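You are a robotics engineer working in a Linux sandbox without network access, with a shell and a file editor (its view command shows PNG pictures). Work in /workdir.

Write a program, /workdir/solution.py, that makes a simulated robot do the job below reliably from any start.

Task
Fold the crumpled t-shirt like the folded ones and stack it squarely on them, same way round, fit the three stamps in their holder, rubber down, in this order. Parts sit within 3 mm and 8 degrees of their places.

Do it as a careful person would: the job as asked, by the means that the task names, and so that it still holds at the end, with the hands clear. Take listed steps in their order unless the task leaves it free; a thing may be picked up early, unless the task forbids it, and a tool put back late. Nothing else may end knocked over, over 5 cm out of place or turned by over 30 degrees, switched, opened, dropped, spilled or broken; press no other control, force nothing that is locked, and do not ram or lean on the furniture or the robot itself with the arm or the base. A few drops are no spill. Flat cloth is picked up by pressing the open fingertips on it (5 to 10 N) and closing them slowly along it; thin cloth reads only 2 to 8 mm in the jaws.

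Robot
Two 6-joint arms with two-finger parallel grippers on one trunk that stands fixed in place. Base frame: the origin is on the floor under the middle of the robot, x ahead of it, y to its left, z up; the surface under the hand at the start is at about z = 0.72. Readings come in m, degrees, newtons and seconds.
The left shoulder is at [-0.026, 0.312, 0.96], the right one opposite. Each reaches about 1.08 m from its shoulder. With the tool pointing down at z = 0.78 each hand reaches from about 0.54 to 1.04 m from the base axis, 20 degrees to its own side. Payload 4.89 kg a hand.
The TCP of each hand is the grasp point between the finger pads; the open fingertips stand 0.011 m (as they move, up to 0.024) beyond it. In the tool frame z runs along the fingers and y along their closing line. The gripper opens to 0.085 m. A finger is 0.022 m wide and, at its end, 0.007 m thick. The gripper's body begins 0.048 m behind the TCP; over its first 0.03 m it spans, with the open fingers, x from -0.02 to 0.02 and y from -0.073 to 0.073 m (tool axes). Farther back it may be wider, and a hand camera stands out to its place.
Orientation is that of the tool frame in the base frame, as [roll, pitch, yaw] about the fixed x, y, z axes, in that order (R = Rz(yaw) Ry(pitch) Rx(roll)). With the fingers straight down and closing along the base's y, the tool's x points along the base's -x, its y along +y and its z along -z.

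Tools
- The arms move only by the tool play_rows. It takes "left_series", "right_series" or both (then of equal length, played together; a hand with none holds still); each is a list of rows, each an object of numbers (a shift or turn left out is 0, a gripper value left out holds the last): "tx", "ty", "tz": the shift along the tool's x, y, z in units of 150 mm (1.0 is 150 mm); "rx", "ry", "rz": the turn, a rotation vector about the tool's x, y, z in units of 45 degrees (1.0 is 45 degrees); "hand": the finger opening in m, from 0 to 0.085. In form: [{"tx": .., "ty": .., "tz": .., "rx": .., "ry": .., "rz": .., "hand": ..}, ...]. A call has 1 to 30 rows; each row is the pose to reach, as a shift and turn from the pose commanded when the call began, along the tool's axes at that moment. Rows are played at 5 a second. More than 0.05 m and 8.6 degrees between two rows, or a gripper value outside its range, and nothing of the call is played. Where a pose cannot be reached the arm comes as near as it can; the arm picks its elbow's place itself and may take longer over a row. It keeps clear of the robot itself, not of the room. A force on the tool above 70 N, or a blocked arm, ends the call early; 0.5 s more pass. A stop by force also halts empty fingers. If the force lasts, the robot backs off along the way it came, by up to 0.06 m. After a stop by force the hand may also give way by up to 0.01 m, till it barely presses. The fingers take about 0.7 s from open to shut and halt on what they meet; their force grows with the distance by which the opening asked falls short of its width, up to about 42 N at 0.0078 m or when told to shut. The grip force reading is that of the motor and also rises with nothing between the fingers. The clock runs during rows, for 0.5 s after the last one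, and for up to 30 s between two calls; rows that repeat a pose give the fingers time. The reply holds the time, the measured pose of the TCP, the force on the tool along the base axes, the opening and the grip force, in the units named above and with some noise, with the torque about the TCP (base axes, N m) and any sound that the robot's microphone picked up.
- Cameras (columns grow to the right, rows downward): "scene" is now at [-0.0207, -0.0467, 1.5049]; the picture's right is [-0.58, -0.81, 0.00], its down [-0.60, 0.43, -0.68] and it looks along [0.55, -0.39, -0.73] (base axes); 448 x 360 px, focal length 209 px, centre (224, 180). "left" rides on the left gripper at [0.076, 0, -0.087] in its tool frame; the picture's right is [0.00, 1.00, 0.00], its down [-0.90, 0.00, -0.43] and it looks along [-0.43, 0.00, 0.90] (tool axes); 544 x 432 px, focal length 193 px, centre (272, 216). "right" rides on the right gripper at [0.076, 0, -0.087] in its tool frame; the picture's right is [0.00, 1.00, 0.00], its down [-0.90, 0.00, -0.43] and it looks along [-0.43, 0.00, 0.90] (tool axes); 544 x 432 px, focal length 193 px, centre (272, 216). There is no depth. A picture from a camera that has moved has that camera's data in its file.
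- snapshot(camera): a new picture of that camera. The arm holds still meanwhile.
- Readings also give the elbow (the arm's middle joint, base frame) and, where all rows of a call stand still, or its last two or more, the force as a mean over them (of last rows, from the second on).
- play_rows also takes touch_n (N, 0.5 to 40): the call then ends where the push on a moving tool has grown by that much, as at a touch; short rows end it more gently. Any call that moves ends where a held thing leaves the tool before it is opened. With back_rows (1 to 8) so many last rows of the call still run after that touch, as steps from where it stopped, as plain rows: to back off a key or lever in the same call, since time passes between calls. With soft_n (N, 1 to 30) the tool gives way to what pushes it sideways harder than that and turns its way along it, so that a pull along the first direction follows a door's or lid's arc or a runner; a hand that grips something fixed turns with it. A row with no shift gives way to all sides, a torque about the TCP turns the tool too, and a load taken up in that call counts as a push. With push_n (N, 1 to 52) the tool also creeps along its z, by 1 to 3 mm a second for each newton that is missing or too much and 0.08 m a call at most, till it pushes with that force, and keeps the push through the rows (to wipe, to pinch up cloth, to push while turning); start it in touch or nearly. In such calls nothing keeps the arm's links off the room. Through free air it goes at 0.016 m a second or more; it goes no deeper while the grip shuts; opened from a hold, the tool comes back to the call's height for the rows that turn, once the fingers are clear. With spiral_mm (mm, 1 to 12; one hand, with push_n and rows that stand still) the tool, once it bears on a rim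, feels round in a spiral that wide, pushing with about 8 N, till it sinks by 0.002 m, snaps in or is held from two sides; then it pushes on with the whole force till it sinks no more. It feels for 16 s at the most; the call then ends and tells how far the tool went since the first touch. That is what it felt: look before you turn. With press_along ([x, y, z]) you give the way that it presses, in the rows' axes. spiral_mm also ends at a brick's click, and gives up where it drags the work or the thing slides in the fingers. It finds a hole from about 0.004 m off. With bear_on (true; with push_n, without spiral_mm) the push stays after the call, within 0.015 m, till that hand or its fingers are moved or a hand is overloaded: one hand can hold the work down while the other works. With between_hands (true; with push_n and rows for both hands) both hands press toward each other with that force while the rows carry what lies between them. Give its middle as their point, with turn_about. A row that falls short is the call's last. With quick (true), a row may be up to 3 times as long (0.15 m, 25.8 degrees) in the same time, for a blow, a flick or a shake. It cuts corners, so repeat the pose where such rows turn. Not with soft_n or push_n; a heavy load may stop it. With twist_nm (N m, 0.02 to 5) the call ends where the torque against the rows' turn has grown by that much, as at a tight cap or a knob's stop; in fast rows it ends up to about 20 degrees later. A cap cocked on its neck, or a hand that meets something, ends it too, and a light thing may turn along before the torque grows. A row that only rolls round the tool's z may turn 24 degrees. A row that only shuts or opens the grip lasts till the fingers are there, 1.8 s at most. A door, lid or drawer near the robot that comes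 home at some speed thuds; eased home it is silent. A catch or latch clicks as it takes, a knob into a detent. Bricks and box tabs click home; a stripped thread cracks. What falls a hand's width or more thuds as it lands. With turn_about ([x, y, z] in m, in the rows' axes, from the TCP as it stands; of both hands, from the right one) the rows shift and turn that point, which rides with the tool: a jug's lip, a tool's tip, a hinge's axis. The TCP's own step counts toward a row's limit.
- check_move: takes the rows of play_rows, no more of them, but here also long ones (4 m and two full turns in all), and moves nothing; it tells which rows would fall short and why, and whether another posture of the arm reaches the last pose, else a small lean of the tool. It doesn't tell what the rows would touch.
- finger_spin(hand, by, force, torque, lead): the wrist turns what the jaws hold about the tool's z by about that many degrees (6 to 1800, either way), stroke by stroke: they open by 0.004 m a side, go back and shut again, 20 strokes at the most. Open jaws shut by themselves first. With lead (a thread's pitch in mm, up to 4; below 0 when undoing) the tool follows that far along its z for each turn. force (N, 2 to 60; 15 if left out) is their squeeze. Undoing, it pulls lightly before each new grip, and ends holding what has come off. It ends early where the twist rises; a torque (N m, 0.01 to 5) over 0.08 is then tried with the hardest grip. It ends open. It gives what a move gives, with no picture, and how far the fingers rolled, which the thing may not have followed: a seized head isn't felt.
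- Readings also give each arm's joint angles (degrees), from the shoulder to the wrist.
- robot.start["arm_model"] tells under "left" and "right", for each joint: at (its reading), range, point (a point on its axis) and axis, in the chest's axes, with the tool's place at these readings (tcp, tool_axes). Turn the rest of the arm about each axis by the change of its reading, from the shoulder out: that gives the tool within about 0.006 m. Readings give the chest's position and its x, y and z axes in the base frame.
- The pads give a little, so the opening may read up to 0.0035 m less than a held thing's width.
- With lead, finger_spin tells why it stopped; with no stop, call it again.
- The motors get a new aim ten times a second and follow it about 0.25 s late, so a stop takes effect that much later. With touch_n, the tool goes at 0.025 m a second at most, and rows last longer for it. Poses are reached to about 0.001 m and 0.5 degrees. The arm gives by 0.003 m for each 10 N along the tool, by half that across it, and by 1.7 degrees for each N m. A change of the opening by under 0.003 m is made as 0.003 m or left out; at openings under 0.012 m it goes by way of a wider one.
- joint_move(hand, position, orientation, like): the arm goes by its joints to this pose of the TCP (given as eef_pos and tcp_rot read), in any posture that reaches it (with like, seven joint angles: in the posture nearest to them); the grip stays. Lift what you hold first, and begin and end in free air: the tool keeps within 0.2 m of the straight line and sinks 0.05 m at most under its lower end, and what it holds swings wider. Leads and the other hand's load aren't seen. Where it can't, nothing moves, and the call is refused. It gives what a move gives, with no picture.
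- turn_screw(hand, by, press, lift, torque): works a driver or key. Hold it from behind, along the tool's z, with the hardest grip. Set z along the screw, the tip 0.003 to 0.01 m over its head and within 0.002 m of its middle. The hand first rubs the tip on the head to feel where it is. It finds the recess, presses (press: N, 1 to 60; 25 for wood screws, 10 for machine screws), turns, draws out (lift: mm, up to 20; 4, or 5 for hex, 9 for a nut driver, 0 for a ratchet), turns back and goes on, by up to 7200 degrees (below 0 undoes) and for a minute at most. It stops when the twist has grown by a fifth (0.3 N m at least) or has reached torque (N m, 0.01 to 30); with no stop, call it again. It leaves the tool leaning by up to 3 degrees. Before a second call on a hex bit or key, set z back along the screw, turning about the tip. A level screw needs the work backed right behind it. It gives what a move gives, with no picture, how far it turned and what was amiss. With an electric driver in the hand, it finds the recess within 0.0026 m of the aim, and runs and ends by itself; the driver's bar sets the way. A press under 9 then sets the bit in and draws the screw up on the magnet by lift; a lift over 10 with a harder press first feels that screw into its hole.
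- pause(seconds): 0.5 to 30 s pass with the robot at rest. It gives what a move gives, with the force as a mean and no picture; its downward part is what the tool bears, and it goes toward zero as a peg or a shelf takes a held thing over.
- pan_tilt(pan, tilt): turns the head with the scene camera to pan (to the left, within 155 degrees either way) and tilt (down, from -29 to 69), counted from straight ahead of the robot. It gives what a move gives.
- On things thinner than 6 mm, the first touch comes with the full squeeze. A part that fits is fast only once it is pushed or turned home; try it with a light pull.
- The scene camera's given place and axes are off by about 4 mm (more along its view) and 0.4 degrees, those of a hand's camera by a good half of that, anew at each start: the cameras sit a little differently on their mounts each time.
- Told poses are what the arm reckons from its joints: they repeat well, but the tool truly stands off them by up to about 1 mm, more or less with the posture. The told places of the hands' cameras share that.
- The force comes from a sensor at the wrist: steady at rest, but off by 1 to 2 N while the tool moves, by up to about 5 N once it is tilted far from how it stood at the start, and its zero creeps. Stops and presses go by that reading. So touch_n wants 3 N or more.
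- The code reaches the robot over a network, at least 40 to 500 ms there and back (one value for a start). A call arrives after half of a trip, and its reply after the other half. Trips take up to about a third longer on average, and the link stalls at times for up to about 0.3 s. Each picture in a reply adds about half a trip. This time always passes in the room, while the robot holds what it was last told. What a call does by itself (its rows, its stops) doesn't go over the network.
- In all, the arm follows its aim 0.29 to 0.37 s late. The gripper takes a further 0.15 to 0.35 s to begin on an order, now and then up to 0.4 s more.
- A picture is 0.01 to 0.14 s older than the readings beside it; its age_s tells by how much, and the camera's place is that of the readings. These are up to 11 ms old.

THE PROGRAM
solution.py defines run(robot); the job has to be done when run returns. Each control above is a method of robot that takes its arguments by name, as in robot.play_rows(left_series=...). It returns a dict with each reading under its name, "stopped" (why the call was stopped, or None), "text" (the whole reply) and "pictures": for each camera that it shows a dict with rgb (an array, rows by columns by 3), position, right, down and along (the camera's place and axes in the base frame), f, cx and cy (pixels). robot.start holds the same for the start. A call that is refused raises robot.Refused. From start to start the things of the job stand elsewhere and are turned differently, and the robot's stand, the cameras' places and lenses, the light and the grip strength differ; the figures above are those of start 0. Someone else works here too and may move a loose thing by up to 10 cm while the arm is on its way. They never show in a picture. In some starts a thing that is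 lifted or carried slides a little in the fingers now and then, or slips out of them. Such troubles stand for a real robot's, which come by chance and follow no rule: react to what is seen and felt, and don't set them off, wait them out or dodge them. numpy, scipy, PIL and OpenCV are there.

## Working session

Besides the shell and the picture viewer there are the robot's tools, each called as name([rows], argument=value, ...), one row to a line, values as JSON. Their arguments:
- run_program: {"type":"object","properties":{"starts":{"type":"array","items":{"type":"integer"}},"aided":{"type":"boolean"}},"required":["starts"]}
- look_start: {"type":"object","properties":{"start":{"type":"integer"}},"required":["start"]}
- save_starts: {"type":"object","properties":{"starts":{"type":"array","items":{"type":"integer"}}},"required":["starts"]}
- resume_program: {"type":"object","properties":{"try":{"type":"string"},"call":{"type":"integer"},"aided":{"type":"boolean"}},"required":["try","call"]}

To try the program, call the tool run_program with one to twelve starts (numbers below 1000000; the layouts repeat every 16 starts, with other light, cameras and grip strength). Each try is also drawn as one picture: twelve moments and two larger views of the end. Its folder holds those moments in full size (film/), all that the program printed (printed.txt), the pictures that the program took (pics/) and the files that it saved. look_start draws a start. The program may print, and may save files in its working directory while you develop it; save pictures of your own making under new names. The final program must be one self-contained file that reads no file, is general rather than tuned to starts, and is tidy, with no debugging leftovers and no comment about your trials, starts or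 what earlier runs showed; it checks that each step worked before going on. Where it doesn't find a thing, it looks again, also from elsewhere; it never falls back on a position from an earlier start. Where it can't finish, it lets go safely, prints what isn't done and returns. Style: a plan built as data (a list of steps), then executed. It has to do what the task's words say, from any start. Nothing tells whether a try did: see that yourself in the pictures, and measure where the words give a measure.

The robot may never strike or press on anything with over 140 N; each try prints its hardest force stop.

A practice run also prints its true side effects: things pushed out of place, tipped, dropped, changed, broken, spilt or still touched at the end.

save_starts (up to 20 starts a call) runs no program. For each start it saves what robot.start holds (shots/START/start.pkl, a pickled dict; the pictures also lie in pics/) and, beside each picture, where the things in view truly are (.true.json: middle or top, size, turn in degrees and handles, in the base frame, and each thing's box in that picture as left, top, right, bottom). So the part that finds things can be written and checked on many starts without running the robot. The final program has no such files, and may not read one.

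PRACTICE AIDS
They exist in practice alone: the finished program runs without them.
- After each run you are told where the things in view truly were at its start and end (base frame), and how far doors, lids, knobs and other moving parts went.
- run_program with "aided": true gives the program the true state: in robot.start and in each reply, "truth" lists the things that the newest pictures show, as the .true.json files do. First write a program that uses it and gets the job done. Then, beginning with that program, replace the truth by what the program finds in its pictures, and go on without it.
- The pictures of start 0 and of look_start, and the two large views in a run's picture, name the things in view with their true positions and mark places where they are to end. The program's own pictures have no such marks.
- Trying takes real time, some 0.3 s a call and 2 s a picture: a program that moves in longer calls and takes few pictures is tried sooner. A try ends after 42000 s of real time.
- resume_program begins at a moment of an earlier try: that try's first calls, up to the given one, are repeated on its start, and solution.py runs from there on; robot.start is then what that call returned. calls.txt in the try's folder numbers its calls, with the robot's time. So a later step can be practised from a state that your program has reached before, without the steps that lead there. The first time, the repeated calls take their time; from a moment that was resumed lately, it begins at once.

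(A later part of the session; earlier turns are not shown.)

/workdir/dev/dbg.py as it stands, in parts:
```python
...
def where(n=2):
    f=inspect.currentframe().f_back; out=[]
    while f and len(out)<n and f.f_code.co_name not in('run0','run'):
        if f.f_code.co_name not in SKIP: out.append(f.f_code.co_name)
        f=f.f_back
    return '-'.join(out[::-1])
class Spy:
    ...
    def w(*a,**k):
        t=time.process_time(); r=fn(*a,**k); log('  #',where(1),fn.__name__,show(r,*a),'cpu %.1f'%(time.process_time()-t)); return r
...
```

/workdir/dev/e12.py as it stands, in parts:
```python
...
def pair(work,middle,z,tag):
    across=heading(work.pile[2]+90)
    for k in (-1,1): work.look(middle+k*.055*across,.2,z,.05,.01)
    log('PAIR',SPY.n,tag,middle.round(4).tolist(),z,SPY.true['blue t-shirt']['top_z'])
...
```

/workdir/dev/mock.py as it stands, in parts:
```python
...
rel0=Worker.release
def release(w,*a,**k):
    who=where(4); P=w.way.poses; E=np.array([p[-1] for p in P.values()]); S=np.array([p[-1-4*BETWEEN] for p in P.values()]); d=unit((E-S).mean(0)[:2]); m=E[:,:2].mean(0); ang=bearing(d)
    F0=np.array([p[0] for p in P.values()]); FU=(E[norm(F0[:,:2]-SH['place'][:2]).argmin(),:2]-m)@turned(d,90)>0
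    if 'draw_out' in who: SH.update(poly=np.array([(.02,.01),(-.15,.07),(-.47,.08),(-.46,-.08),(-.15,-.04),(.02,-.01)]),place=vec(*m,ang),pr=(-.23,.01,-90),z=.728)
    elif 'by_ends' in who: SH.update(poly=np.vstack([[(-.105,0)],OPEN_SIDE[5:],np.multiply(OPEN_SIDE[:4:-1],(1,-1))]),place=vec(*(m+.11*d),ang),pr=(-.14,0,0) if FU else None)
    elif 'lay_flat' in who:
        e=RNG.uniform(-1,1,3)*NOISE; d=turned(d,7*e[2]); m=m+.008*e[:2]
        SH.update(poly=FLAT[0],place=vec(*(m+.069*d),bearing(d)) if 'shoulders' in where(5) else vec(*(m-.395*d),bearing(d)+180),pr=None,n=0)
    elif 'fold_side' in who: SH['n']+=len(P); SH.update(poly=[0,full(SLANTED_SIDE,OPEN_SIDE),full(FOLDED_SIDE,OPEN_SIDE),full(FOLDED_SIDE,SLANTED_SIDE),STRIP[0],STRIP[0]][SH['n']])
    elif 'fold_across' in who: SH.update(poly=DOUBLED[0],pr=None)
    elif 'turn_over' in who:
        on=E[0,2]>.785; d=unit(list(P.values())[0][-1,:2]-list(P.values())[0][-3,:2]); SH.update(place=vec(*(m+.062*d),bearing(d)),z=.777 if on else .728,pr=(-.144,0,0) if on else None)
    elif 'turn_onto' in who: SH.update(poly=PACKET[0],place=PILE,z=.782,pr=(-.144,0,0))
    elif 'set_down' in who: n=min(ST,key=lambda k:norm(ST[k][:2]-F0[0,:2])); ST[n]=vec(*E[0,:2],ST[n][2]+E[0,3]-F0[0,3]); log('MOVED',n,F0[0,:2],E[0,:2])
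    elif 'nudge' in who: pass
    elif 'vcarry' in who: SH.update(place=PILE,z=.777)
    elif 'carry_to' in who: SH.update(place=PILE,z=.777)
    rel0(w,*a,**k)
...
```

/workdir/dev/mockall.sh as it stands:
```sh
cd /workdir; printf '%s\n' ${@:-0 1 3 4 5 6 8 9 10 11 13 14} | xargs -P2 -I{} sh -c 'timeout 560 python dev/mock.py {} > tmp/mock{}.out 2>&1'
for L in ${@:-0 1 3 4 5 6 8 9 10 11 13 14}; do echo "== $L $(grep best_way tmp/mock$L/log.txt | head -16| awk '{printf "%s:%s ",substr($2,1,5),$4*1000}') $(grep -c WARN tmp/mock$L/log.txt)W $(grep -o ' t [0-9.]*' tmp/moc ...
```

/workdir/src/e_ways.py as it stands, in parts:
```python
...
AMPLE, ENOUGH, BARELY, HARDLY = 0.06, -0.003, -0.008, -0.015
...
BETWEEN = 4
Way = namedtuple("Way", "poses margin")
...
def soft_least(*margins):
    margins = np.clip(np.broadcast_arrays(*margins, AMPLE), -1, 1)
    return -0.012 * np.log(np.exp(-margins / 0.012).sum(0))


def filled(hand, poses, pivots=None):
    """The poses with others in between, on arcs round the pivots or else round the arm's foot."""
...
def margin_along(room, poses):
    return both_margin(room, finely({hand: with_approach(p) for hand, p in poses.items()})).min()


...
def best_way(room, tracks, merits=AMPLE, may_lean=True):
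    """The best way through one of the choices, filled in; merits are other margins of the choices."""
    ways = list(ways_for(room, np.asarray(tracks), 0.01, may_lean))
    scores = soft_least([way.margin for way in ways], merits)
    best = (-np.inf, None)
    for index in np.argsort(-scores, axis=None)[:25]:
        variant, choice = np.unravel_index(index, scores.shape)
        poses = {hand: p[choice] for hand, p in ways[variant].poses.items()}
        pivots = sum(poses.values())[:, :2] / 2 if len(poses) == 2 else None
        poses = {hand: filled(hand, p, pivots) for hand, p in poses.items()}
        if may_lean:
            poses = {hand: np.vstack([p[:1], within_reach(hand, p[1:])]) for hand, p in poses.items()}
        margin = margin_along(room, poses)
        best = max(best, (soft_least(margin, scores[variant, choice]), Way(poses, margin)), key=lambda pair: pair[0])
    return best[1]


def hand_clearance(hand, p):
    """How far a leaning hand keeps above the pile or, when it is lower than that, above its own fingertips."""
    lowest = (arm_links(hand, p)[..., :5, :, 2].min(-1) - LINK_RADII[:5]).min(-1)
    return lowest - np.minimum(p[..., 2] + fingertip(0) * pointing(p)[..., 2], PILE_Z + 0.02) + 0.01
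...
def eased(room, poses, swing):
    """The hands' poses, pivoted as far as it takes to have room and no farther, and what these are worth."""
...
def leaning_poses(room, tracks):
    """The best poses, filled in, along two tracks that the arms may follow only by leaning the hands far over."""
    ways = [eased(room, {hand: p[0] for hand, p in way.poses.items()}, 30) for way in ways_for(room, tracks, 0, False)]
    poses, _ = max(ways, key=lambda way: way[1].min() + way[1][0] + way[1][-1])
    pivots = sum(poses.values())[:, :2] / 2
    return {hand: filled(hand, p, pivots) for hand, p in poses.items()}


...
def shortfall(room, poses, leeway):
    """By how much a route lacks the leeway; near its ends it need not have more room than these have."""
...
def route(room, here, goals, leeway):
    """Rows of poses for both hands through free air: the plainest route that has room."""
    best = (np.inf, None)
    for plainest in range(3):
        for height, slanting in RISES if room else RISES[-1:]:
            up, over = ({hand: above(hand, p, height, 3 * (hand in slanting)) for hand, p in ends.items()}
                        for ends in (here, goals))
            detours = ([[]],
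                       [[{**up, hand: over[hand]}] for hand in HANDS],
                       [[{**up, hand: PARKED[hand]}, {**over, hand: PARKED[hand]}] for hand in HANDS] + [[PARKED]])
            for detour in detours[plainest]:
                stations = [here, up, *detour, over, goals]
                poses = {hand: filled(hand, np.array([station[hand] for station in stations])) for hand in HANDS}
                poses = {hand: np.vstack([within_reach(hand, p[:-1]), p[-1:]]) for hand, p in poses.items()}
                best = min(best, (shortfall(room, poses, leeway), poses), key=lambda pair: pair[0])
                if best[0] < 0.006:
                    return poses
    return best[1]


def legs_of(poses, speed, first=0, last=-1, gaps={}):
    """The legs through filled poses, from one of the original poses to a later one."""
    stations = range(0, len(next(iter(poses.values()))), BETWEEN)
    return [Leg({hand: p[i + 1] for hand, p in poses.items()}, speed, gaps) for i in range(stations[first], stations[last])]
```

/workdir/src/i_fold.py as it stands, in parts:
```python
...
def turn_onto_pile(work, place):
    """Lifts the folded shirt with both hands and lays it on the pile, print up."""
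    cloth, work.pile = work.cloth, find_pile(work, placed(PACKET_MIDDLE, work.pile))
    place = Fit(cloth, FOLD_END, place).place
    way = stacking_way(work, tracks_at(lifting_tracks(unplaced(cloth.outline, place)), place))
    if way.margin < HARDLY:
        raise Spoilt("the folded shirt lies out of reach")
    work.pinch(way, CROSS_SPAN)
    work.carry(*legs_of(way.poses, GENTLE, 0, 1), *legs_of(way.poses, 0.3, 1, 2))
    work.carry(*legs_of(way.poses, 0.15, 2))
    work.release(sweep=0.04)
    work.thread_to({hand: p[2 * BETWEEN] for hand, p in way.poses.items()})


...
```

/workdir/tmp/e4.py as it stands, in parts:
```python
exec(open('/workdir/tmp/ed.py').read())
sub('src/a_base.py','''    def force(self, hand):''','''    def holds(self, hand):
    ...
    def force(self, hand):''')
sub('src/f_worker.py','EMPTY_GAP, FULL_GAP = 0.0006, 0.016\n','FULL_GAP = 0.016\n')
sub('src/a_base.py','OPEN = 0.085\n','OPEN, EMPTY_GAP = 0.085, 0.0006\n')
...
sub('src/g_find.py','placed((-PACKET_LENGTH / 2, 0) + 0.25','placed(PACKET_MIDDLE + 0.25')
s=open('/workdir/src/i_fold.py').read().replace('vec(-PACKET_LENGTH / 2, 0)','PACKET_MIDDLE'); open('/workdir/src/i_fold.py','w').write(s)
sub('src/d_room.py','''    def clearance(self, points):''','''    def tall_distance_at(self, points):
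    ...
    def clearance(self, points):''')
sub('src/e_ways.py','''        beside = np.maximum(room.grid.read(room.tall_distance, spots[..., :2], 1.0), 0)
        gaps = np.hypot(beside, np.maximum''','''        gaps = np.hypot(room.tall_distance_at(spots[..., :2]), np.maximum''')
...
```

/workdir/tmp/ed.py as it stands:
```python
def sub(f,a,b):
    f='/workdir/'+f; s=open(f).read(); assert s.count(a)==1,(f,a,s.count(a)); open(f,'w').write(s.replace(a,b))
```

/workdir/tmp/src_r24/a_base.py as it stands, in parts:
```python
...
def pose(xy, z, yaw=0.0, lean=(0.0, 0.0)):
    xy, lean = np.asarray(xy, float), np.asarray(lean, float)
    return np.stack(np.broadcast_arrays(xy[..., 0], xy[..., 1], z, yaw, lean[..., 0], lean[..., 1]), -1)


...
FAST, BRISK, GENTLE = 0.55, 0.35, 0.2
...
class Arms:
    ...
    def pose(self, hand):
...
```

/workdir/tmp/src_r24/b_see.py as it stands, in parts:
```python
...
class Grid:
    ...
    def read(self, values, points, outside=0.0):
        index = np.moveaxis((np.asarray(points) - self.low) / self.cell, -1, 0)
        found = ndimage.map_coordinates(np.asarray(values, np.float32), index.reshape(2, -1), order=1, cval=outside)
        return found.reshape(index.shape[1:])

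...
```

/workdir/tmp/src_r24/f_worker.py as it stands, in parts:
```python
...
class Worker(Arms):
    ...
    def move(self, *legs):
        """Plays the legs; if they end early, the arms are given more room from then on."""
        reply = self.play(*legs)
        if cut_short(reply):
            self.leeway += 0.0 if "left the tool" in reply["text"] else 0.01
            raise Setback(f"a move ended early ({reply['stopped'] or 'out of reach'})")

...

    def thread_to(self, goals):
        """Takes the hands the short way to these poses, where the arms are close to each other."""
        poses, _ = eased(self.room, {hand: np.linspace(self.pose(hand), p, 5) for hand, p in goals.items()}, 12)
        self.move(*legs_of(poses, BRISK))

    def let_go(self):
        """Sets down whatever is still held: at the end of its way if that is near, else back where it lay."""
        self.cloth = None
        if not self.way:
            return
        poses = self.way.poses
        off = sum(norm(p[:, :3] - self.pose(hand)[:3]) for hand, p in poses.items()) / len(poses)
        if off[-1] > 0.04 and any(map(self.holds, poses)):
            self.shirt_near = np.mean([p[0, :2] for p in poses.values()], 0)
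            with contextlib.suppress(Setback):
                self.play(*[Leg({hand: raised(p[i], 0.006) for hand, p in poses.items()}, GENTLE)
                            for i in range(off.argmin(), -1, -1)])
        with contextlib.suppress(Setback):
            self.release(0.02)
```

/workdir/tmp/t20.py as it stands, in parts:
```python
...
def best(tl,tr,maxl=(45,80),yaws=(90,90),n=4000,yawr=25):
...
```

```bash
cd /workdir; python - <<'E'
exec(open('/workdir/tmp/ed.py').read())
sub('src/e_ways.py','''    return {hand: filled(hand, p, pivots) for hand, p in poses.items()}
''','''    bow = 0.08 * np.sin(np.pi * np.clip(np.arange((len(pivots) - 1) * BETWEEN + 1) / BETWEEN - 1, 0, 1))
    return {hand: filled(hand, p, pivots) + np.outer(bow, pose((1, 0), 0)) for hand, p in poses.items()}
''')
sub('src/e_ways.py','''    """The best poses, filled in, along two tracks that the arms may follow only by leaning the hands far over."""''',
'''    """The best poses along two tracks, with hands that may lean far; the second step bows out round the shoulders."""''')
sub('src/e_ways.py','''                if best[0] < 0.006:
                    return poses
    return best[1]
''','''                if best[0] < 0.006:
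                    return poses
    leaning = {hand: np.vstack([here[hand], p[1:-1], goals[hand]]) for hand, p in eased(room, best[1], 10)[0].items()}
    return leaning if shortfall(room, leaning, leeway) < best[0] else best[1]
''')
sub('src/e_ways.py','''        best = max(best, (soft_least(margin, scores[variant, choice]), Way(poses, margin)), key=lambda pair: pair[0])
    return best[1]
''','''        best = max(best, (soft_least(margin, scores[variant, choice]), Way(poses, margin)), key=lambda pair: pair[0])
    way = best[1]
    if may_lean and -0.03 < way.margin < ENOUGH:
        poses = {hand: np.vstack([way.poses[hand][0], p[1:]]) for hand, p in eased(room, way.poses, 6)[0].items()}
        way = max(way, Way(poses, margin_along(room, poses)), key=lambda way: way.margin)
    return way
''')
sub('src/i_fold.py','''    work.thread_to({hand: p[2 * BETWEEN] for hand, p in way.poses.items()})
''','''    work.move(*legs_of({hand: p[4 * BETWEEN + 1::-1] for hand, p in way.poses.items()}, BRISK, 0, 3))
''')
s=open('src/f_worker.py').read(); a=s.index('    def thread_to'); b=s.index('    def let_go'); open('src/f_worker.py','w').write(s[:a]+s[b:])
sub('dev/mock.py',"who=where(4); P=w.way.poses;","who=where(4); P=w.way.poses\n    if 'nudge' in who: return rel0(w,*a,**k)\n    P=w.way.poses;")
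E
(python dev/stw.py 9 1 0 6 8 > tmp/o1 2>&1 & python dev/stw.py 10 13 4 11 14 > tmp/o2 2>&1; wait); cat tmp/o1 tmp/o2; sh dev/build.sh dev/dbg.py dev/see.py dev/e19.py; time NOISE=1 SEED=3 sh dev/mockall.sh 9 10; grep -h "stacking_way\|places_to_fold \[\|NUDGE\|NO ROOM\|WARN\|Error" tmp/mock9/log.txt tmp/mock10/log.txt | cut -c1-130
```

```text
== 9 [0.44   0.7049 1.    ] [  0.2249   0.1746 201.0798] -0.004485265746345934
0.000 at 1.95 rfar@0.0:0,apart@0.0:0 13s
0.000 at 1.95 rfar@0.0:0,apart@0.0:0 26s
== 1 [0.44   0.6049 1.    ] [  0.2545   0.1945 191.    ] 0.00836480253272519
0.012 at 4.45 rfar@0.0:12,lroll@0.0:17 4s
0.012 at 4.45 rfar@0.0:12,lroll@0.0:17 6s
== 0 [ 0.483  -0.1481  1.    ] [  0.2865   0.2105 191.    ] 0.009313592994569126
0.013 at 5.95 rnear@0.0:13,apart@0.0:16 2s
0.013 at 5.95 rnear@0.0:13,apart@0.0:16 5s
== 6 [ 0.4257  0.2757 45.    ] [  0.4467  -0.0087 188.1235] 0.0027717070874385737
0.012 at 5.95 lself@0.0:12,apart@0.0:44 2s
0.012 at 5.95 lself@0.0:12,apart@0.0:44 6s
== 8 [0.4849 0.5656 3.    ] [  0.3222   0.0619 199.3671] 0.009928293693508344
0.012 at 5.95 lroll@0.0:12,rfar@0.0:20 3s
0.012 at 5.95 lroll@0.0:12,rfar@0.0:20 7s
== 10 [0.39   0.6549 1.    ] [  0.2298   0.1717 199.3266] 0.0016284160325804858
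0.012 at 0.95 apart@0.0:12,lself@0.0:70 4s
0.012 at 5.55 apart@0.0:12,lroll@0.0:14 7s
== 13 [0.44   0.7049 1.    ] [  0.2207   0.1825 200.3077] -0.006806891157316983
0.000 at 1.95 rfar@0.0:0,apart@0.0:0 11s
0.000 at 1.95 rfar@0.0:0,apart@0.0:0 22s
== 4 [ 0.4914 -0.1178  6.    ] [  0.3861   0.3322 162.1328] 0.00493223130216217
0.013 at 5.95 rnear@0.0:13,apart@0.0:17 2s
0.013 at 5.95 rnear@0.0:13,apart@0.0:17 5s
== 11 [0.487 0.557 0.   ] [  0.3196   0.0412 203.0521] 0.01027736197518833
0.012 at 5.95 lroll@0.0:12,apart@0.0:22 2s
0.012 at 5.95 lroll@0.0:12,apart@0.0:22 5s
== 14 [0.4367 0.5845 4.    ] [  0.2546   0.1762 193.5565] 0.008293201430143808
0.012 at 0.95 apart@0.0:12,rroll@0.0:81 4s
0.012 at 0.95 apart@0.0:12,rroll@0.0:78 8s
2127 solution.py
== 9 stamp:82 draw_:69 broad:25 lay_f:19 first:-13 first:18 first:27 first:19 first:11 nudge:132 nudge:101 pat_d:65 stamp:90 stamp:114 stamp:84  0W  t 403.8
== 10 stamp:45 draw_:64 broad:32 lay_f:17 first:20 first:3 first:25 nudge:131 nudge:60 pat_d:19 stamp:102 stamp:118 stamp:73  0W  t 375.0
  # survey places_to_fold [  0.288   0.004 224.703] [-0.009 -0.019] cpu 33.6
  # make_room places_to_fold [  0.235   0.167 202.85 ] [-0.005 -0.015] cpu 44.6
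  # make_room places_to_fold [  0.228   0.159 201.996] [-0.005 -0.013] cpu 41.1
  # turn_onto_pile stacking_way 0.001 rfar@2.0:1,apart@2.0:1 {'right': [[0.41, 0.15, 0.75, -66.22, -3.99, 1.61], [0.32, 0.11, 1.01
NUDGE slide [-0.     0.011] 3.0946305874071243
NUDGE pinch [-0.    -0.001] -0.40536941259287573
  # survey places_to_fold [  0.226   0.169 197.059] [-0.002 -0.013] cpu 34.9
  # make_room places_to_fold [  0.245   0.157 202.351] [ 0.003 -0.009] cpu 45.1
  # make_room places_to_fold [  0.239   0.166 200.252] [ 0.002 -0.008] cpu 41.4
  # turn_onto_pile stacking_way 0.012 apart@0.0:12,rfar@4.0:12 {'right': [[0.42, 0.15, 0.75, -71.23, -3.81, 1.76], [0.33, 0.12, 1.
NUDGE pinch [-0.     0.012] 3.31091794600016
NUDGE slide [-0.    -0.001] -0.18908205399984013
real	3m14.040s
user	5m50.594s
sys	0m1.623s
```

```bash
cd /workdir; ls; ls runs | tail -20; wc -l solution.py src/*.py; cat dev/e19.py; cat dev/res.py
```

```text
dev
pics
runs
shots
solution.py
src
start0
tmp
020_start50
020_start53
020_start54
020_start57
020_start62
021_start38
021_start46
021_start51
021_start55
021_start56
021_start63
022_start64
022_start65
022_start67
022_start70
022_start73
022_start78
023_start65
024_start65
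025_start65
  2127 solution.py
   320 src/a_base.py
   147 src/b_see.py
    95 src/c_parts.py
   176 src/c_shirt.py
   102 src/d_room.py
   242 src/e_ways.py
   133 src/f_worker.py
   105 src/g_find.py
   275 src/h_spread.py
   234 src/i_fold.py
   127 src/j_stamps.py
    42 src/k_plan.py
  4125 total

CAP=125
def nudge_slide(work,place,goal):
    z=PILE_Z+fingertip(.08)-fingertip(0); a,b=(tracks_at([[pose((-.085,0),z+.02,90)]],p)[0,0,0] for p in (place,goal))
    way=best_way(work.room,np.array([[[raised(a,.05),a,b,raised(b,.05)]]]),may_lean=False)
    if way.margin<BARELY: log('NO ROOM'); return
    (hand,p),=way.poses.items(); p=p[::BETWEEN]
    work.travel({hand:p[0]},{hand:.08}); work.move(Leg({hand:raised(p[1],-.005)},.08))
    here=work.aim(hand); work.play(*[grip_leg([hand],.08)]*4,Leg({hand:here+p[2]-p[1]},.03),push_n=3)
    work.move(Leg({hand:p[3]},.1))
def nudge_pinch(work,cloth,place,goal):
    side=np.sign(unplaced(goal[:2],place)[1]); own=pinch_pose(vec(-.06,side*.088),vec(0,-side),PINCH_DEPTH,PILE_Z+.004)
    a,b=(tracks_at([[own]],p)[0,0,0] for p in (place,goal)); out=pose(.002*side*heading(goal[2]+90),0)
    way=best_way(work.room,np.array([[[a,raised(a,.014),raised(b,.016)-out,raised(b,.016)]]]))
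    if way.margin<BARELY: log('NO ROOM'); return
    work.cloth=cloth; work.pinch(way,.05); work.move(*legs_of(way.poses,.06)); work.release(sweep=.035)
def stack_shirt(work):
    packet=packet_on_table(work)
    if not packet: raise Spoilt("the shirt has come unfolded")
    turn_onto_pile(work,packet.place); P=work.pile; cloth,f=seen(work,'laid',P,PILE_Z); peek(work)
    try:
      for k,how in enumerate(['slide','pinch'][::1 if LAYOUT%2 else -1]):
        if not cloth.print: log('NOT PACKET'); break
        err=unplaced(f.place[:2],P); log('SQUARE',lies_squarely(work,cloth),from_pile(work,cloth.outline).max(),err,wrap(f.place[2]-P[2]))
        U=placed(vec(-.2,0),f.place); ang=bearing(P[:2]-U)
        if abs(err[1])<.008 and k==0: ang+=3.5*np.sign(err[1])
        goal=vec(*(U+.2*heading(ang)),ang); log('NUDGE',how,unplaced(goal[:2],f.place),wrap(ang-f.place[2]))
        nudge_slide(work,f.place,goal) if how=='slide' else nudge_pinch(work,cloth,f.place,goal)
        cloth,f=seen(work,how,P,PILE_Z)
      pat_down(work); seen(work,'pats',P,PILE_Z); peek(work)
    except Setback as e: log('PRINT',e); work.let_go()
def setup(spy):
    global LAYOUT; LAYOUT=spy.layout()
PLAN=[s._replace(action=stack_shirt) if s.name.startswith('stack') else s for s in PLAN]
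# res.py run...: top view + peeks of resume experiments
exec(open('/workdir/dev/lib.py').read())
import re
class G2:
    def __init__(s,pl,h,c): g=Grid((-.107-h,-h),(-.107+h,h),c); s.own=g; s.points=placed(g.points,pl); s.cell=c
ims=[]; N=int(os.environ.get('N',4))
for run in sys.argv[1:]:
    d=glob.glob(f'/workdir/runs/{int(run):03d}_*')[0]; row=[]
    S={int(l.split()[1]):l for l in open(d+'/log.txt').read().split('\n') if l.startswith('SEEN')}
    for f in sorted(glob.glob(d+'/s*_seen*png')+glob.glob(d+'/s*peek*png')):
        p=load(f); n=int(os.path.basename(f)[1:4])
        if 'peek' in f:
            if os.environ.get('OB')=='0': continue
            u,v=project(p,p['own'][:,:2].mean(0),p['own'][:,2].mean()+.03); w=110 if 'scene' in f else 330; im=cv2.resize(cv2.getRectSubPix(p['rgb'],(w,w),(float(u),float(v))),(320,320),interpolation=cv2.INTER_CUBIC); t=''
        elif n in S:
            l=S[n]; pl=vec(*eval(re.search(r'\[.*\]',l)[0])); z=float(l.split(']')[1].split()[0]); t=l.split()[2]+' '+l.split('thick')[1].split('fit')[0].replace('share ','')
            g=G2(pl,.16,.001); im=up(View(p,g,z+.02).rgb); dots(im,g.own,rectangle(.229,.189)[0][::3]+(-.109,0),(255,0,0),1,0)
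            for q,col in zip(p.get('own',[]),((255,0,0),(255,128,0),(0,255,0),(0,255,255),(255,0,255))): dots(im,g.own,unplaced(q[:2],pl),col,1,2)
        else: continue
        row.append(label(np.ascontiguousarray(im[:320,:320]),'%s:%s %s'%(run,n,t)))
    while len(row)%N and not os.environ.get('PACK'): row.append(row[0]*0)
    ims+=row
save(ims,N)
```

run_program(starts=[89,82,90,84,86,88], aided=true)

```text
start 89: the program ran to its end; ended at 779 s after 256 calls; force stops 0; side effects: none; picture: runs/026_start89/film.png
truly, at the start (base frame, m): blue t-shirt middle [0.364, -0.062, 0.755], its own corners (two of the hem, then the upper outer ends) [[0.318, -0.063, 0.723], [0.358, -0.074, 0.721], [0.402, -0.139, 0.721], [0.355, 0.042, 0.721]], the middle of its top edge [0.418, -0.053, 0.726], 21% lying open; square stamp middle [0.424, 0.517, 0.736], turned -64.0 degrees; round stamp middle [0.523, 0.738, 0.736], turned -113.0 degrees; oblong stamp middle [0.55, 0.418, 0.736], turned 35.0 degrees; gift crate leaflet middle [0.641, -0.23, 0.853], turned 90.0 degrees; folded blue t-shirt middle [0.333, 0.703, 0.751], turned -89.0 degrees; folded blue t-shirt middle [0.344, 0.696, 0.73], turned -91.0 degrees; short divider middle [0.83, -0.075, 0.751], turned 180.0 degrees; short divider middle [0.83, -0.135, 0.751], turned 180.0 degrees
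truly, at the end (base frame, m): blue t-shirt middle [0.381, 0.291, 0.73], its own corners (two of the hem, then the upper outer ends) [[0.35, 0.274, 0.73], [0.561, 0.433, 0.73], [0.52, 0.146, 0.725], [0.29, 0.261, 0.721]], the middle of its top edge [0.401, 0.153, 0.746], 49% lying open; square stamp middle [0.605, 0.775, 0.742], turned -90.0 degrees; round stamp middle [0.605, 0.695, 0.742], turned -113.0 degrees; oblong stamp middle [0.604, 0.621, 0.742], turned 90.0 degrees
spread the shirt out on its face: a move ended early (out of reach)
spread the shirt out on its face: a move ended early (out of reach)
spread the shirt out on its face: a move ended early (out of reach)
spread the shirt out on its face: a move ended early (out of reach)
spread the shirt out on its face: a move ended early (out of reach)
spread the shirt out on its face: a move ended early (out of reach)
spread the shirt out on its face: a move ended early (out of reach)
spread the shirt out on its face: a move ended early (out of reach)
fit the oblong stamp: a move ended early (stopped in row 8 (left hand): the held thing left the tool; the commanded pose is now the measured one)
Not done: spread the shirt out on its face; fold in one side; fold in the other side; fold the hem end over; stack the shirt on the pile

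start 82: the program ran to its end; ended at 491 s after 206 calls; force stops 0; side effects: none; picture: runs/026_start82/film.png
truly, at the start (base frame, m): blue t-shirt middle [0.385, -0.039, 0.755], its own corners (two of the hem, then the upper outer ends) [[0.339, -0.042, 0.723], [0.379, -0.051, 0.721], [0.426, -0.114, 0.721], [0.372, 0.064, 0.721]], the middle of its top edge [0.439, -0.029, 0.726], 21% lying open; square stamp middle [0.56, 0.57, 0.736], turned -78.0 degrees; round stamp middle [0.568, 0.74, 0.736], turned -101.0 degrees; oblong stamp middle [0.68, 0.457, 0.736], turned 18.0 degrees; folded blue t-shirt middle [0.382, 0.668, 0.751], turned -86.0 degrees; folded blue t-shirt middle [0.395, 0.663, 0.73], turned -89.0 degrees; gift crate leaflet middle [0.691, -0.28, 0.853], turned 90.0 degrees
truly, at the end (base frame, m): blue t-shirt middle [0.372, 0.669, 0.775], its own corners (two of the hem, then the upper outer ends) [[0.443, 0.753, 0.764], [0.455, 0.631, 0.765], [0.402, 0.62, 0.776], [0.415, 0.689, 0.771]], the middle of its top edge [0.491, 0.68, 0.763], 28% lying open; square stamp middle [0.654, 0.725, 0.742], turned -90.0 degrees; round stamp middle [0.655, 0.645, 0.742], turned -101.0 degrees; oblong stamp middle [0.655, 0.571, 0.742], turned 90.0 degrees
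All steps are done.

start 90: the program ran to its end; ended at 584 s after 211 calls; force stops 0; side effects: none; picture: runs/026_start90/film.png
truly, at the start (base frame, m): blue t-shirt middle [0.344, -0.027, 0.755], its own corners (two of the hem, then the upper outer ends) [[0.298, -0.021, 0.723], [0.336, -0.037, 0.721], [0.371, -0.108, 0.721], [0.35, 0.078, 0.721]], the middle of its top edge [0.399, -0.026, 0.726], 21% lying open; square stamp middle [0.608, 0.462, 0.736], turned 132.0 degrees; round stamp middle [0.467, 0.739, 0.736], turned -77.0 degrees; oblong stamp middle [0.465, 0.614, 0.736], turned -21.0 degrees; folded blue t-shirt middle [0.283, 0.653, 0.751], turned -89.0 degrees; short divider middle [0.78, -0.125, 0.751], turned 180.0 degrees; folded blue t-shirt middle [0.294, 0.646, 0.73], turned -91.0 degrees; gift crate leaflet middle [0.591, -0.28, 0.853], turned 90.0 degrees; red towel middle [0.874, 0.144, 0.745], its own corners [[0.903, 0.137, 0.724], [0.836, 0.209, 0.724], [0.862, 0.068, 0.759], [0.931, 0.014, 0.724]], 23% lying open; short divider middle [0.78, -0.185, 0.751], turned 180.0 degrees
truly, at the end (base frame, m): blue t-shirt middle [0.262, 0.647, 0.777], its own corners (two of the hem, then the upper outer ends) [[0.339, 0.728, 0.767], [0.349, 0.602, 0.765], [0.281, 0.621, 0.773], [0.275, 0.695, 0.771]], the middle of its top edge [0.374, 0.658, 0.765], 25% lying open; square stamp middle [0.555, 0.724, 0.742], turned 91.0 degrees; round stamp middle [0.555, 0.645, 0.742], turned -81.0 degrees; oblong stamp middle [0.555, 0.571, 0.742], turned -90.0 degrees
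fit the round stamp: the round stamp is not where it was seen
All steps are done.

start 84: the program ran to its end; ended at 452 s after 181 calls; force stops 0; side effects: none; picture: runs/026_start84/film.png
truly, at the start (base frame, m): blue t-shirt middle [0.363, -0.822, 0.755], its own corners (two of the hem, then the upper outer ends) [[0.317, -0.821, 0.723], [0.356, -0.833, 0.721], [0.398, -0.9, 0.721], [0.357, -0.718, 0.721]], the middle of its top edge [0.417, -0.815, 0.726], 21% lying open; square stamp middle [0.486, -0.327, 0.736], turned 167.0 degrees; round stamp middle [0.578, -0.001, 0.736], turned 61.0 degrees; oblong stamp middle [0.574, -0.116, 0.736], turned 7.0 degrees; folded blue t-shirt middle [0.385, -0.129, 0.751], turned -84.0 degrees; folded blue t-shirt middle [0.399, -0.132, 0.73], turned -87.0 degrees
truly, at the end (base frame, m): blue t-shirt middle [0.36, -0.129, 0.775], its own corners (two of the hem, then the upper outer ends) [[0.428, -0.036, 0.765], [0.449, -0.162, 0.772], [0.41, -0.094, 0.772], [0.394, -0.162, 0.771]], the middle of its top edge [0.478, -0.106, 0.763], 28% lying open; square stamp middle [0.655, -0.025, 0.742], turned 180.0 degrees; round stamp middle [0.654, -0.105, 0.742], turned 60.0 degrees; oblong stamp middle [0.656, -0.18, 0.742], turned 90.0 degrees
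All steps are done.

start 86: the program ran to its end; ended at 607 s after 226 calls; force stops 0; side effects: none; picture: runs/026_start86/film.png
truly, at the start (base frame, m): blue t-shirt middle [0.852, -0.318, 0.755], its own corners (two of the hem, then the upper outer ends) [[0.816, -0.346, 0.723], [0.854, -0.331, 0.721], [0.928, -0.357, 0.721], [0.783, -0.24, 0.721]], the middle of its top edge [0.891, -0.279, 0.726], 21% lying open; square stamp middle [0.684, 0.273, 0.736], turned -48.0 degrees; round stamp middle [0.445, 0.363, 0.736], turned -51.0 degrees; oblong stamp middle [0.535, 0.168, 0.736], turned -61.0 degrees; gift crate middle [0.845, 0.548, 0.741], turned 135.0 degrees
truly, at the end (base frame, m): blue t-shirt middle [0.328, 0.193, 0.772], its own corners (two of the hem, then the upper outer ends) [[0.283, 0.326, 0.722], [0.442, 0.193, 0.776], [0.323, 0.246, 0.771], [0.377, 0.202, 0.77]], the middle of its top edge [0.413, 0.282, 0.763], 33% lying open; square stamp middle [0.482, 0.444, 0.742], turned -45.0 degrees; round stamp middle [0.537, 0.388, 0.742], turned -51.0 degrees; oblong stamp middle [0.589, 0.336, 0.742], turned -45.0 degrees
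All steps are done.

start 88: the program ran to its end; ended at 432 s after 169 calls; force stops 0; side effects: none; picture: runs/026_start88/film.png
truly, at the start (base frame, m): blue t-shirt middle [0.392, -0.117, 0.755], its own corners (two of the hem, then the upper outer ends) [[0.348, -0.132, 0.723], [0.39, -0.13, 0.721], [0.451, -0.178, 0.721], [0.351, -0.021, 0.721]], the middle of its top edge [0.441, -0.092, 0.727], 21% lying open; square stamp middle [0.592, 0.339, 0.736], turned -30.0 degrees; round stamp middle [0.564, 0.628, 0.736], turned -96.0 degrees; oblong stamp middle [0.552, 0.505, 0.736], turned -2.0 degrees; folded blue t-shirt middle [0.378, 0.56, 0.751], turned -87.0 degrees; folded blue t-shirt middle [0.39, 0.553, 0.73], turned -90.0 degrees
truly, at the end (base frame, m): blue t-shirt middle [0.355, 0.563, 0.775], its own corners (two of the hem, then the upper outer ends) [[0.411, 0.637, 0.781], [0.414, 0.521, 0.763], [0.378, 0.587, 0.779], [0.385, 0.557, 0.775]], the middle of its top edge [0.477, 0.573, 0.763], 29% lying open; square stamp middle [0.654, 0.625, 0.742], turned 0.0 degrees; round stamp middle [0.655, 0.545, 0.742], turned -96.0 degrees; oblong stamp middle [0.654, 0.471, 0.742], turned 90.0 degrees
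All steps are done.
```

```bash
cd /workdir; for d in runs/026_*; do echo == $d; grep -E "SEEN|SQUARE|NUDGE|NO ROOM|NOT PACKET|PRINT|STEP" $d/log.txt | cut -c1-260; done
```

```text
== runs/026_start82
SEEN 121 laid [0.4881, 0.6765, 3.4928] 0.762 x -0.220 0.004 y -0.088 0.103 thick 38 share 0.98 fit [0.002 0.016] 5.3 [0.382, 0.668, 0.751] -86.0
SQUARE True 0.011244471433749986 [0.002 0.016] 5.332950980730089
NUDGE pinch [-0.001 -0.016] -4.55439645263337
SEEN 131 pinch [0.4881, 0.6765, 3.4928] 0.762 x -0.218 0.005 y -0.091 0.100 thick 39 share 0.98 fit [0.004 0.01 ] 3.5 [0.382, 0.668, 0.751] -86.0
SQUARE True 0.007673738890746004 [0.004 0.01 ] 3.5237404243531785
NUDGE slide [-0.   -0.01] -2.784163290362244
SEEN 137 slide [0.4881, 0.6765, 3.4928] 0.762 x -0.219 0.005 y -0.091 0.098 thick 39 share 0.99 fit [0.004 0.01 ] 3.6 [0.382, 0.668, 0.751] -86.0
SEEN 146 pats [0.4881, 0.6765, 3.4928] 0.762 x -0.220 0.005 y -0.091 0.098 thick 37 share 0.99 fit [0.003 0.009] 3.5 [0.382, 0.668, 0.751] -86.0
PRINT All steps are done.
== runs/026_start84
SEEN 95 laid [0.4905, -0.1156, 6.0459] 0.762 x -0.231 -0.014 y -0.098 0.104 thick 37 share 0.99 fit [-0.011  0.002] 0.9 [0.385, -0.129, 0.751] -84.0
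SQUARE True 0.01595055293132533 [-0.011  0.002] 0.8591714074366337
NUDGE pinch [-0.    0.01] 2.7798533672435894
SEEN 105 pinch [0.4905, -0.1156, 6.0459] 0.762 x -0.232 -0.013 y -0.094 0.104 thick 41 share 0.99 fit [-0.01   0.006] 1.8 [0.385, -0.129, 0.751] -84.0
SQUARE True 0.01702520501887317 [-0.01   0.006] 1.819812058910344
NUDGE slide [-0.    -0.006] -1.8011819142438412
SEEN 111 slide [0.4905, -0.1156, 6.0459] 0.762 x -0.232 -0.013 y -0.094 0.105 thick 40 share 0.99 fit [-0.01   0.006] 1.4 [0.385, -0.129, 0.751] -84.0
SEEN 120 pats [0.4905, -0.1156, 6.0459] 0.762 x -0.232 -0.012 y -0.094 0.105 thick 40 share 0.98 fit [-0.01   0.006] 1.7 [0.385, -0.129, 0.751] -84.0
PRINT All steps are done.
== runs/026_start86
SEEN 139 laid [0.4167, 0.2821, 47.1339] 0.762 x -0.228 0.006 y -0.108 0.119 thick 34 share 0.96 fit [-0.001  0.021] 5.8 [0.339, 0.202, 0.751] -44.0
SQUARE False 0.02740460007697515 [-0.001  0.021] 5.775052425890465
NUDGE pinch [-0.001 -0.021] -6.1141871670467935
SEEN 149 pinch [0.4167, 0.2821, 47.1339] 0.762 x -0.227 0.001 y -0.106 0.118 thick 42 share 0.98 fit [-0.002  0.003] 1.7 [0.339, 0.203, 0.751] -44.0
SQUARE False 0.026012572145632226 [-0.002  0.003] 1.7441803552245858
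NUDGE slide [-0.    -0.003] -0.817992598721986
SEEN 155 slide [0.4167, 0.2821, 47.1339] 0.762 x -0.227 0.000 y -0.105 0.118 thick 42 share 0.98 fit [-0.002  0.003] 1.5 [0.339, 0.202, 0.751] -44.0
SEEN 164 pats [0.4167, 0.2821, 47.1339] 0.762 x -0.227 0.001 y -0.106 0.118 thick 42 share 0.98 fit [-0.002  0.003] 1.8 [0.339, 0.202, 0.751] -44.0
PRINT All steps are done.
== runs/026_start88
SEEN 83 laid [0.4838, 0.5629, 2.7725] 0.762 x -0.224 -0.006 y -0.093 0.109 thick 40 share 1.00 fit [-0.006  0.016] 4.6 [0.378, 0.56, 0.751] -87.0
SQUARE True 0.016838449463928123 [-0.006  0.016] 4.5881502858760825
NUDGE pinch [-0.001 -0.016] -4.5001260650107895
SEEN 93 pinch [0.4838, 0.5629, 2.7725] 0.762 x -0.226 -0.007 y -0.095 0.106 thick 40 share 1.00 fit [-0.007  0.01 ] 3.4 [0.378, 0.56, 0.751] -87.0
SQUARE True 0.01358608850917005 [-0.007  0.01 ] 3.39428472450777
NUDGE slide [-0.   -0.01] -2.9625147599408876
SEEN 99 slide [0.4838, 0.5629, 2.7725] 0.762 x -0.226 -0.007 y -0.095 0.106 thick 40 share 1.00 fit [-0.007  0.01 ] 3.1 [0.378, 0.56, 0.751] -87.0
SEEN 108 pats [0.4838, 0.5629, 2.7725] 0.762 x -0.228 -0.007 y -0.094 0.106 thick 38 share 1.00 fit [-0.007  0.011] 3.3 [0.378, 0.56, 0.751] -87.0
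PRINT All steps are done.
== runs/026_start89
PRINT spread the shirt out on its face: a move ended early (out of reach)
PRINT spread the shirt out on its face: a move ended early (out of reach)
PRINT spread the shirt out on its face: a move ended early (out of reach)
PRINT spread the shirt out on its face: a move ended early (out of reach)
PRINT spread the shirt out on its face: a move ended early (out of reach)
PRINT spread the shirt out on its face: a move ended early (out of reach)
PRINT spread the shirt out on its face: a move ended early (out of reach)
PRINT spread the shirt out on its face: a move ended early (out of reach)
PRINT fit the oblong stamp: a move ended early (stopped in row 8 (left hand): the held thing left the tool; the commanded pose is now the measured one)
PRINT Not done: spread the shirt out on its face; fold in one side; fold in the other side; fold the hem end over; stack the shirt on the pile
== runs/026_start90
SEEN 121 laid [0.3868, 0.6524, 1.0829] 0.762 x -0.222 -0.013 y -0.092 0.100 thick 48 share 0.96 fit [-0.006  0.011] 5.2 [0.283, 0.653, 0.751] -89.0
SQUARE True 0.007639355331115566 [-0.006  0.011] 5.17920574759836
NUDGE pinch [-0.    -0.011] -3.0910916129533916
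SEEN 129 pinch [0.3868, 0.6524, 1.0829] 0.762 x -0.223 -0.012 y -0.095 0.097 thick 46 share 0.96 fit [-0.006  0.008] 5.0 [0.283, 0.653, 0.751] -89.0
SQUARE True 0.008368629673703887 [-0.006  0.008] 5.028656849530478
NUDGE slide [-0.    -0.008] -2.3655430484338353
SEEN 135 slide [0.3868, 0.6524, 1.0829] 0.762 x -0.223 -0.010 y -0.096 0.097 thick 45 share 0.96 fit [-0.006  0.005] 3.9 [0.283, 0.653, 0.751] -89.0
SEEN 144 pats [0.3868, 0.6524, 1.0829] 0.762 x -0.228 -0.010 y -0.098 0.097 thick 43 share 0.95 fit [-0.008  0.006] 4.5 [0.283, 0.653, 0.751] -89.0
PRINT fit the round stamp: the round stamp is not where it was seen
PRINT All steps are done.
```

```bash
cd /workdir; sed -i 's#for run in sys.argv\[1:\]:#for run,d in [(r,d) for r in sys.argv[1:] for d in sorted(glob.glob("/workdir/runs/%03d_start%s"%(int(r.split(":")[0]),r.split(":")[1] if ":" in r else "*")))]:#; s#d=glob.glob(f.*; row=\[\]#row=[]; run=d.split("start")[1]#' dev/res.py; N=6 python dev/res.py 26 && echo ok
```

```text
Traceback (most recent call last):
  File "/workdir/dev/res.py", line 16, in <module>
    l=S[n]; pl=vec(*eval(re.search(r'\[.*\]',l)[0])); z=float(l.split(']')[1].split()[0]); t=l.split()[2]+' '+l.split('thick')[1].split('fit')[0].replace('share ','')
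                    ~~~~^^^^^^^^^^^^^^^^^^^^^^^^^^^
  File "<string>", line 1
    [0.4881, 0.6765, 3.4928] 0.762 x -0.220 0.004 y -0.088 0.103 thick 38 share 0.98 fit [0.002 0.016] 5.3 [0.382, 0.668, 0.751]
                             ^^^^^
SyntaxError: invalid syntax
```

```bash
cd /workdir; sed -i "s#re.search(r'\\\\\[.\*\\\\\]',l)#re.search(r'\\\\[.*?\\\\]',l)#" dev/res.py; grep -n "re.search" dev/res.py | cut -c1-120; N=6 python dev/res.py 26 && echo ok
```

```text
16:            l=S[n]; pl=vec(*eval(re.search(r'\[.*?\]',l)[0])); z=float(l.split(']')[1].split()[0]); t=l.split()[2]+' 
ok
```

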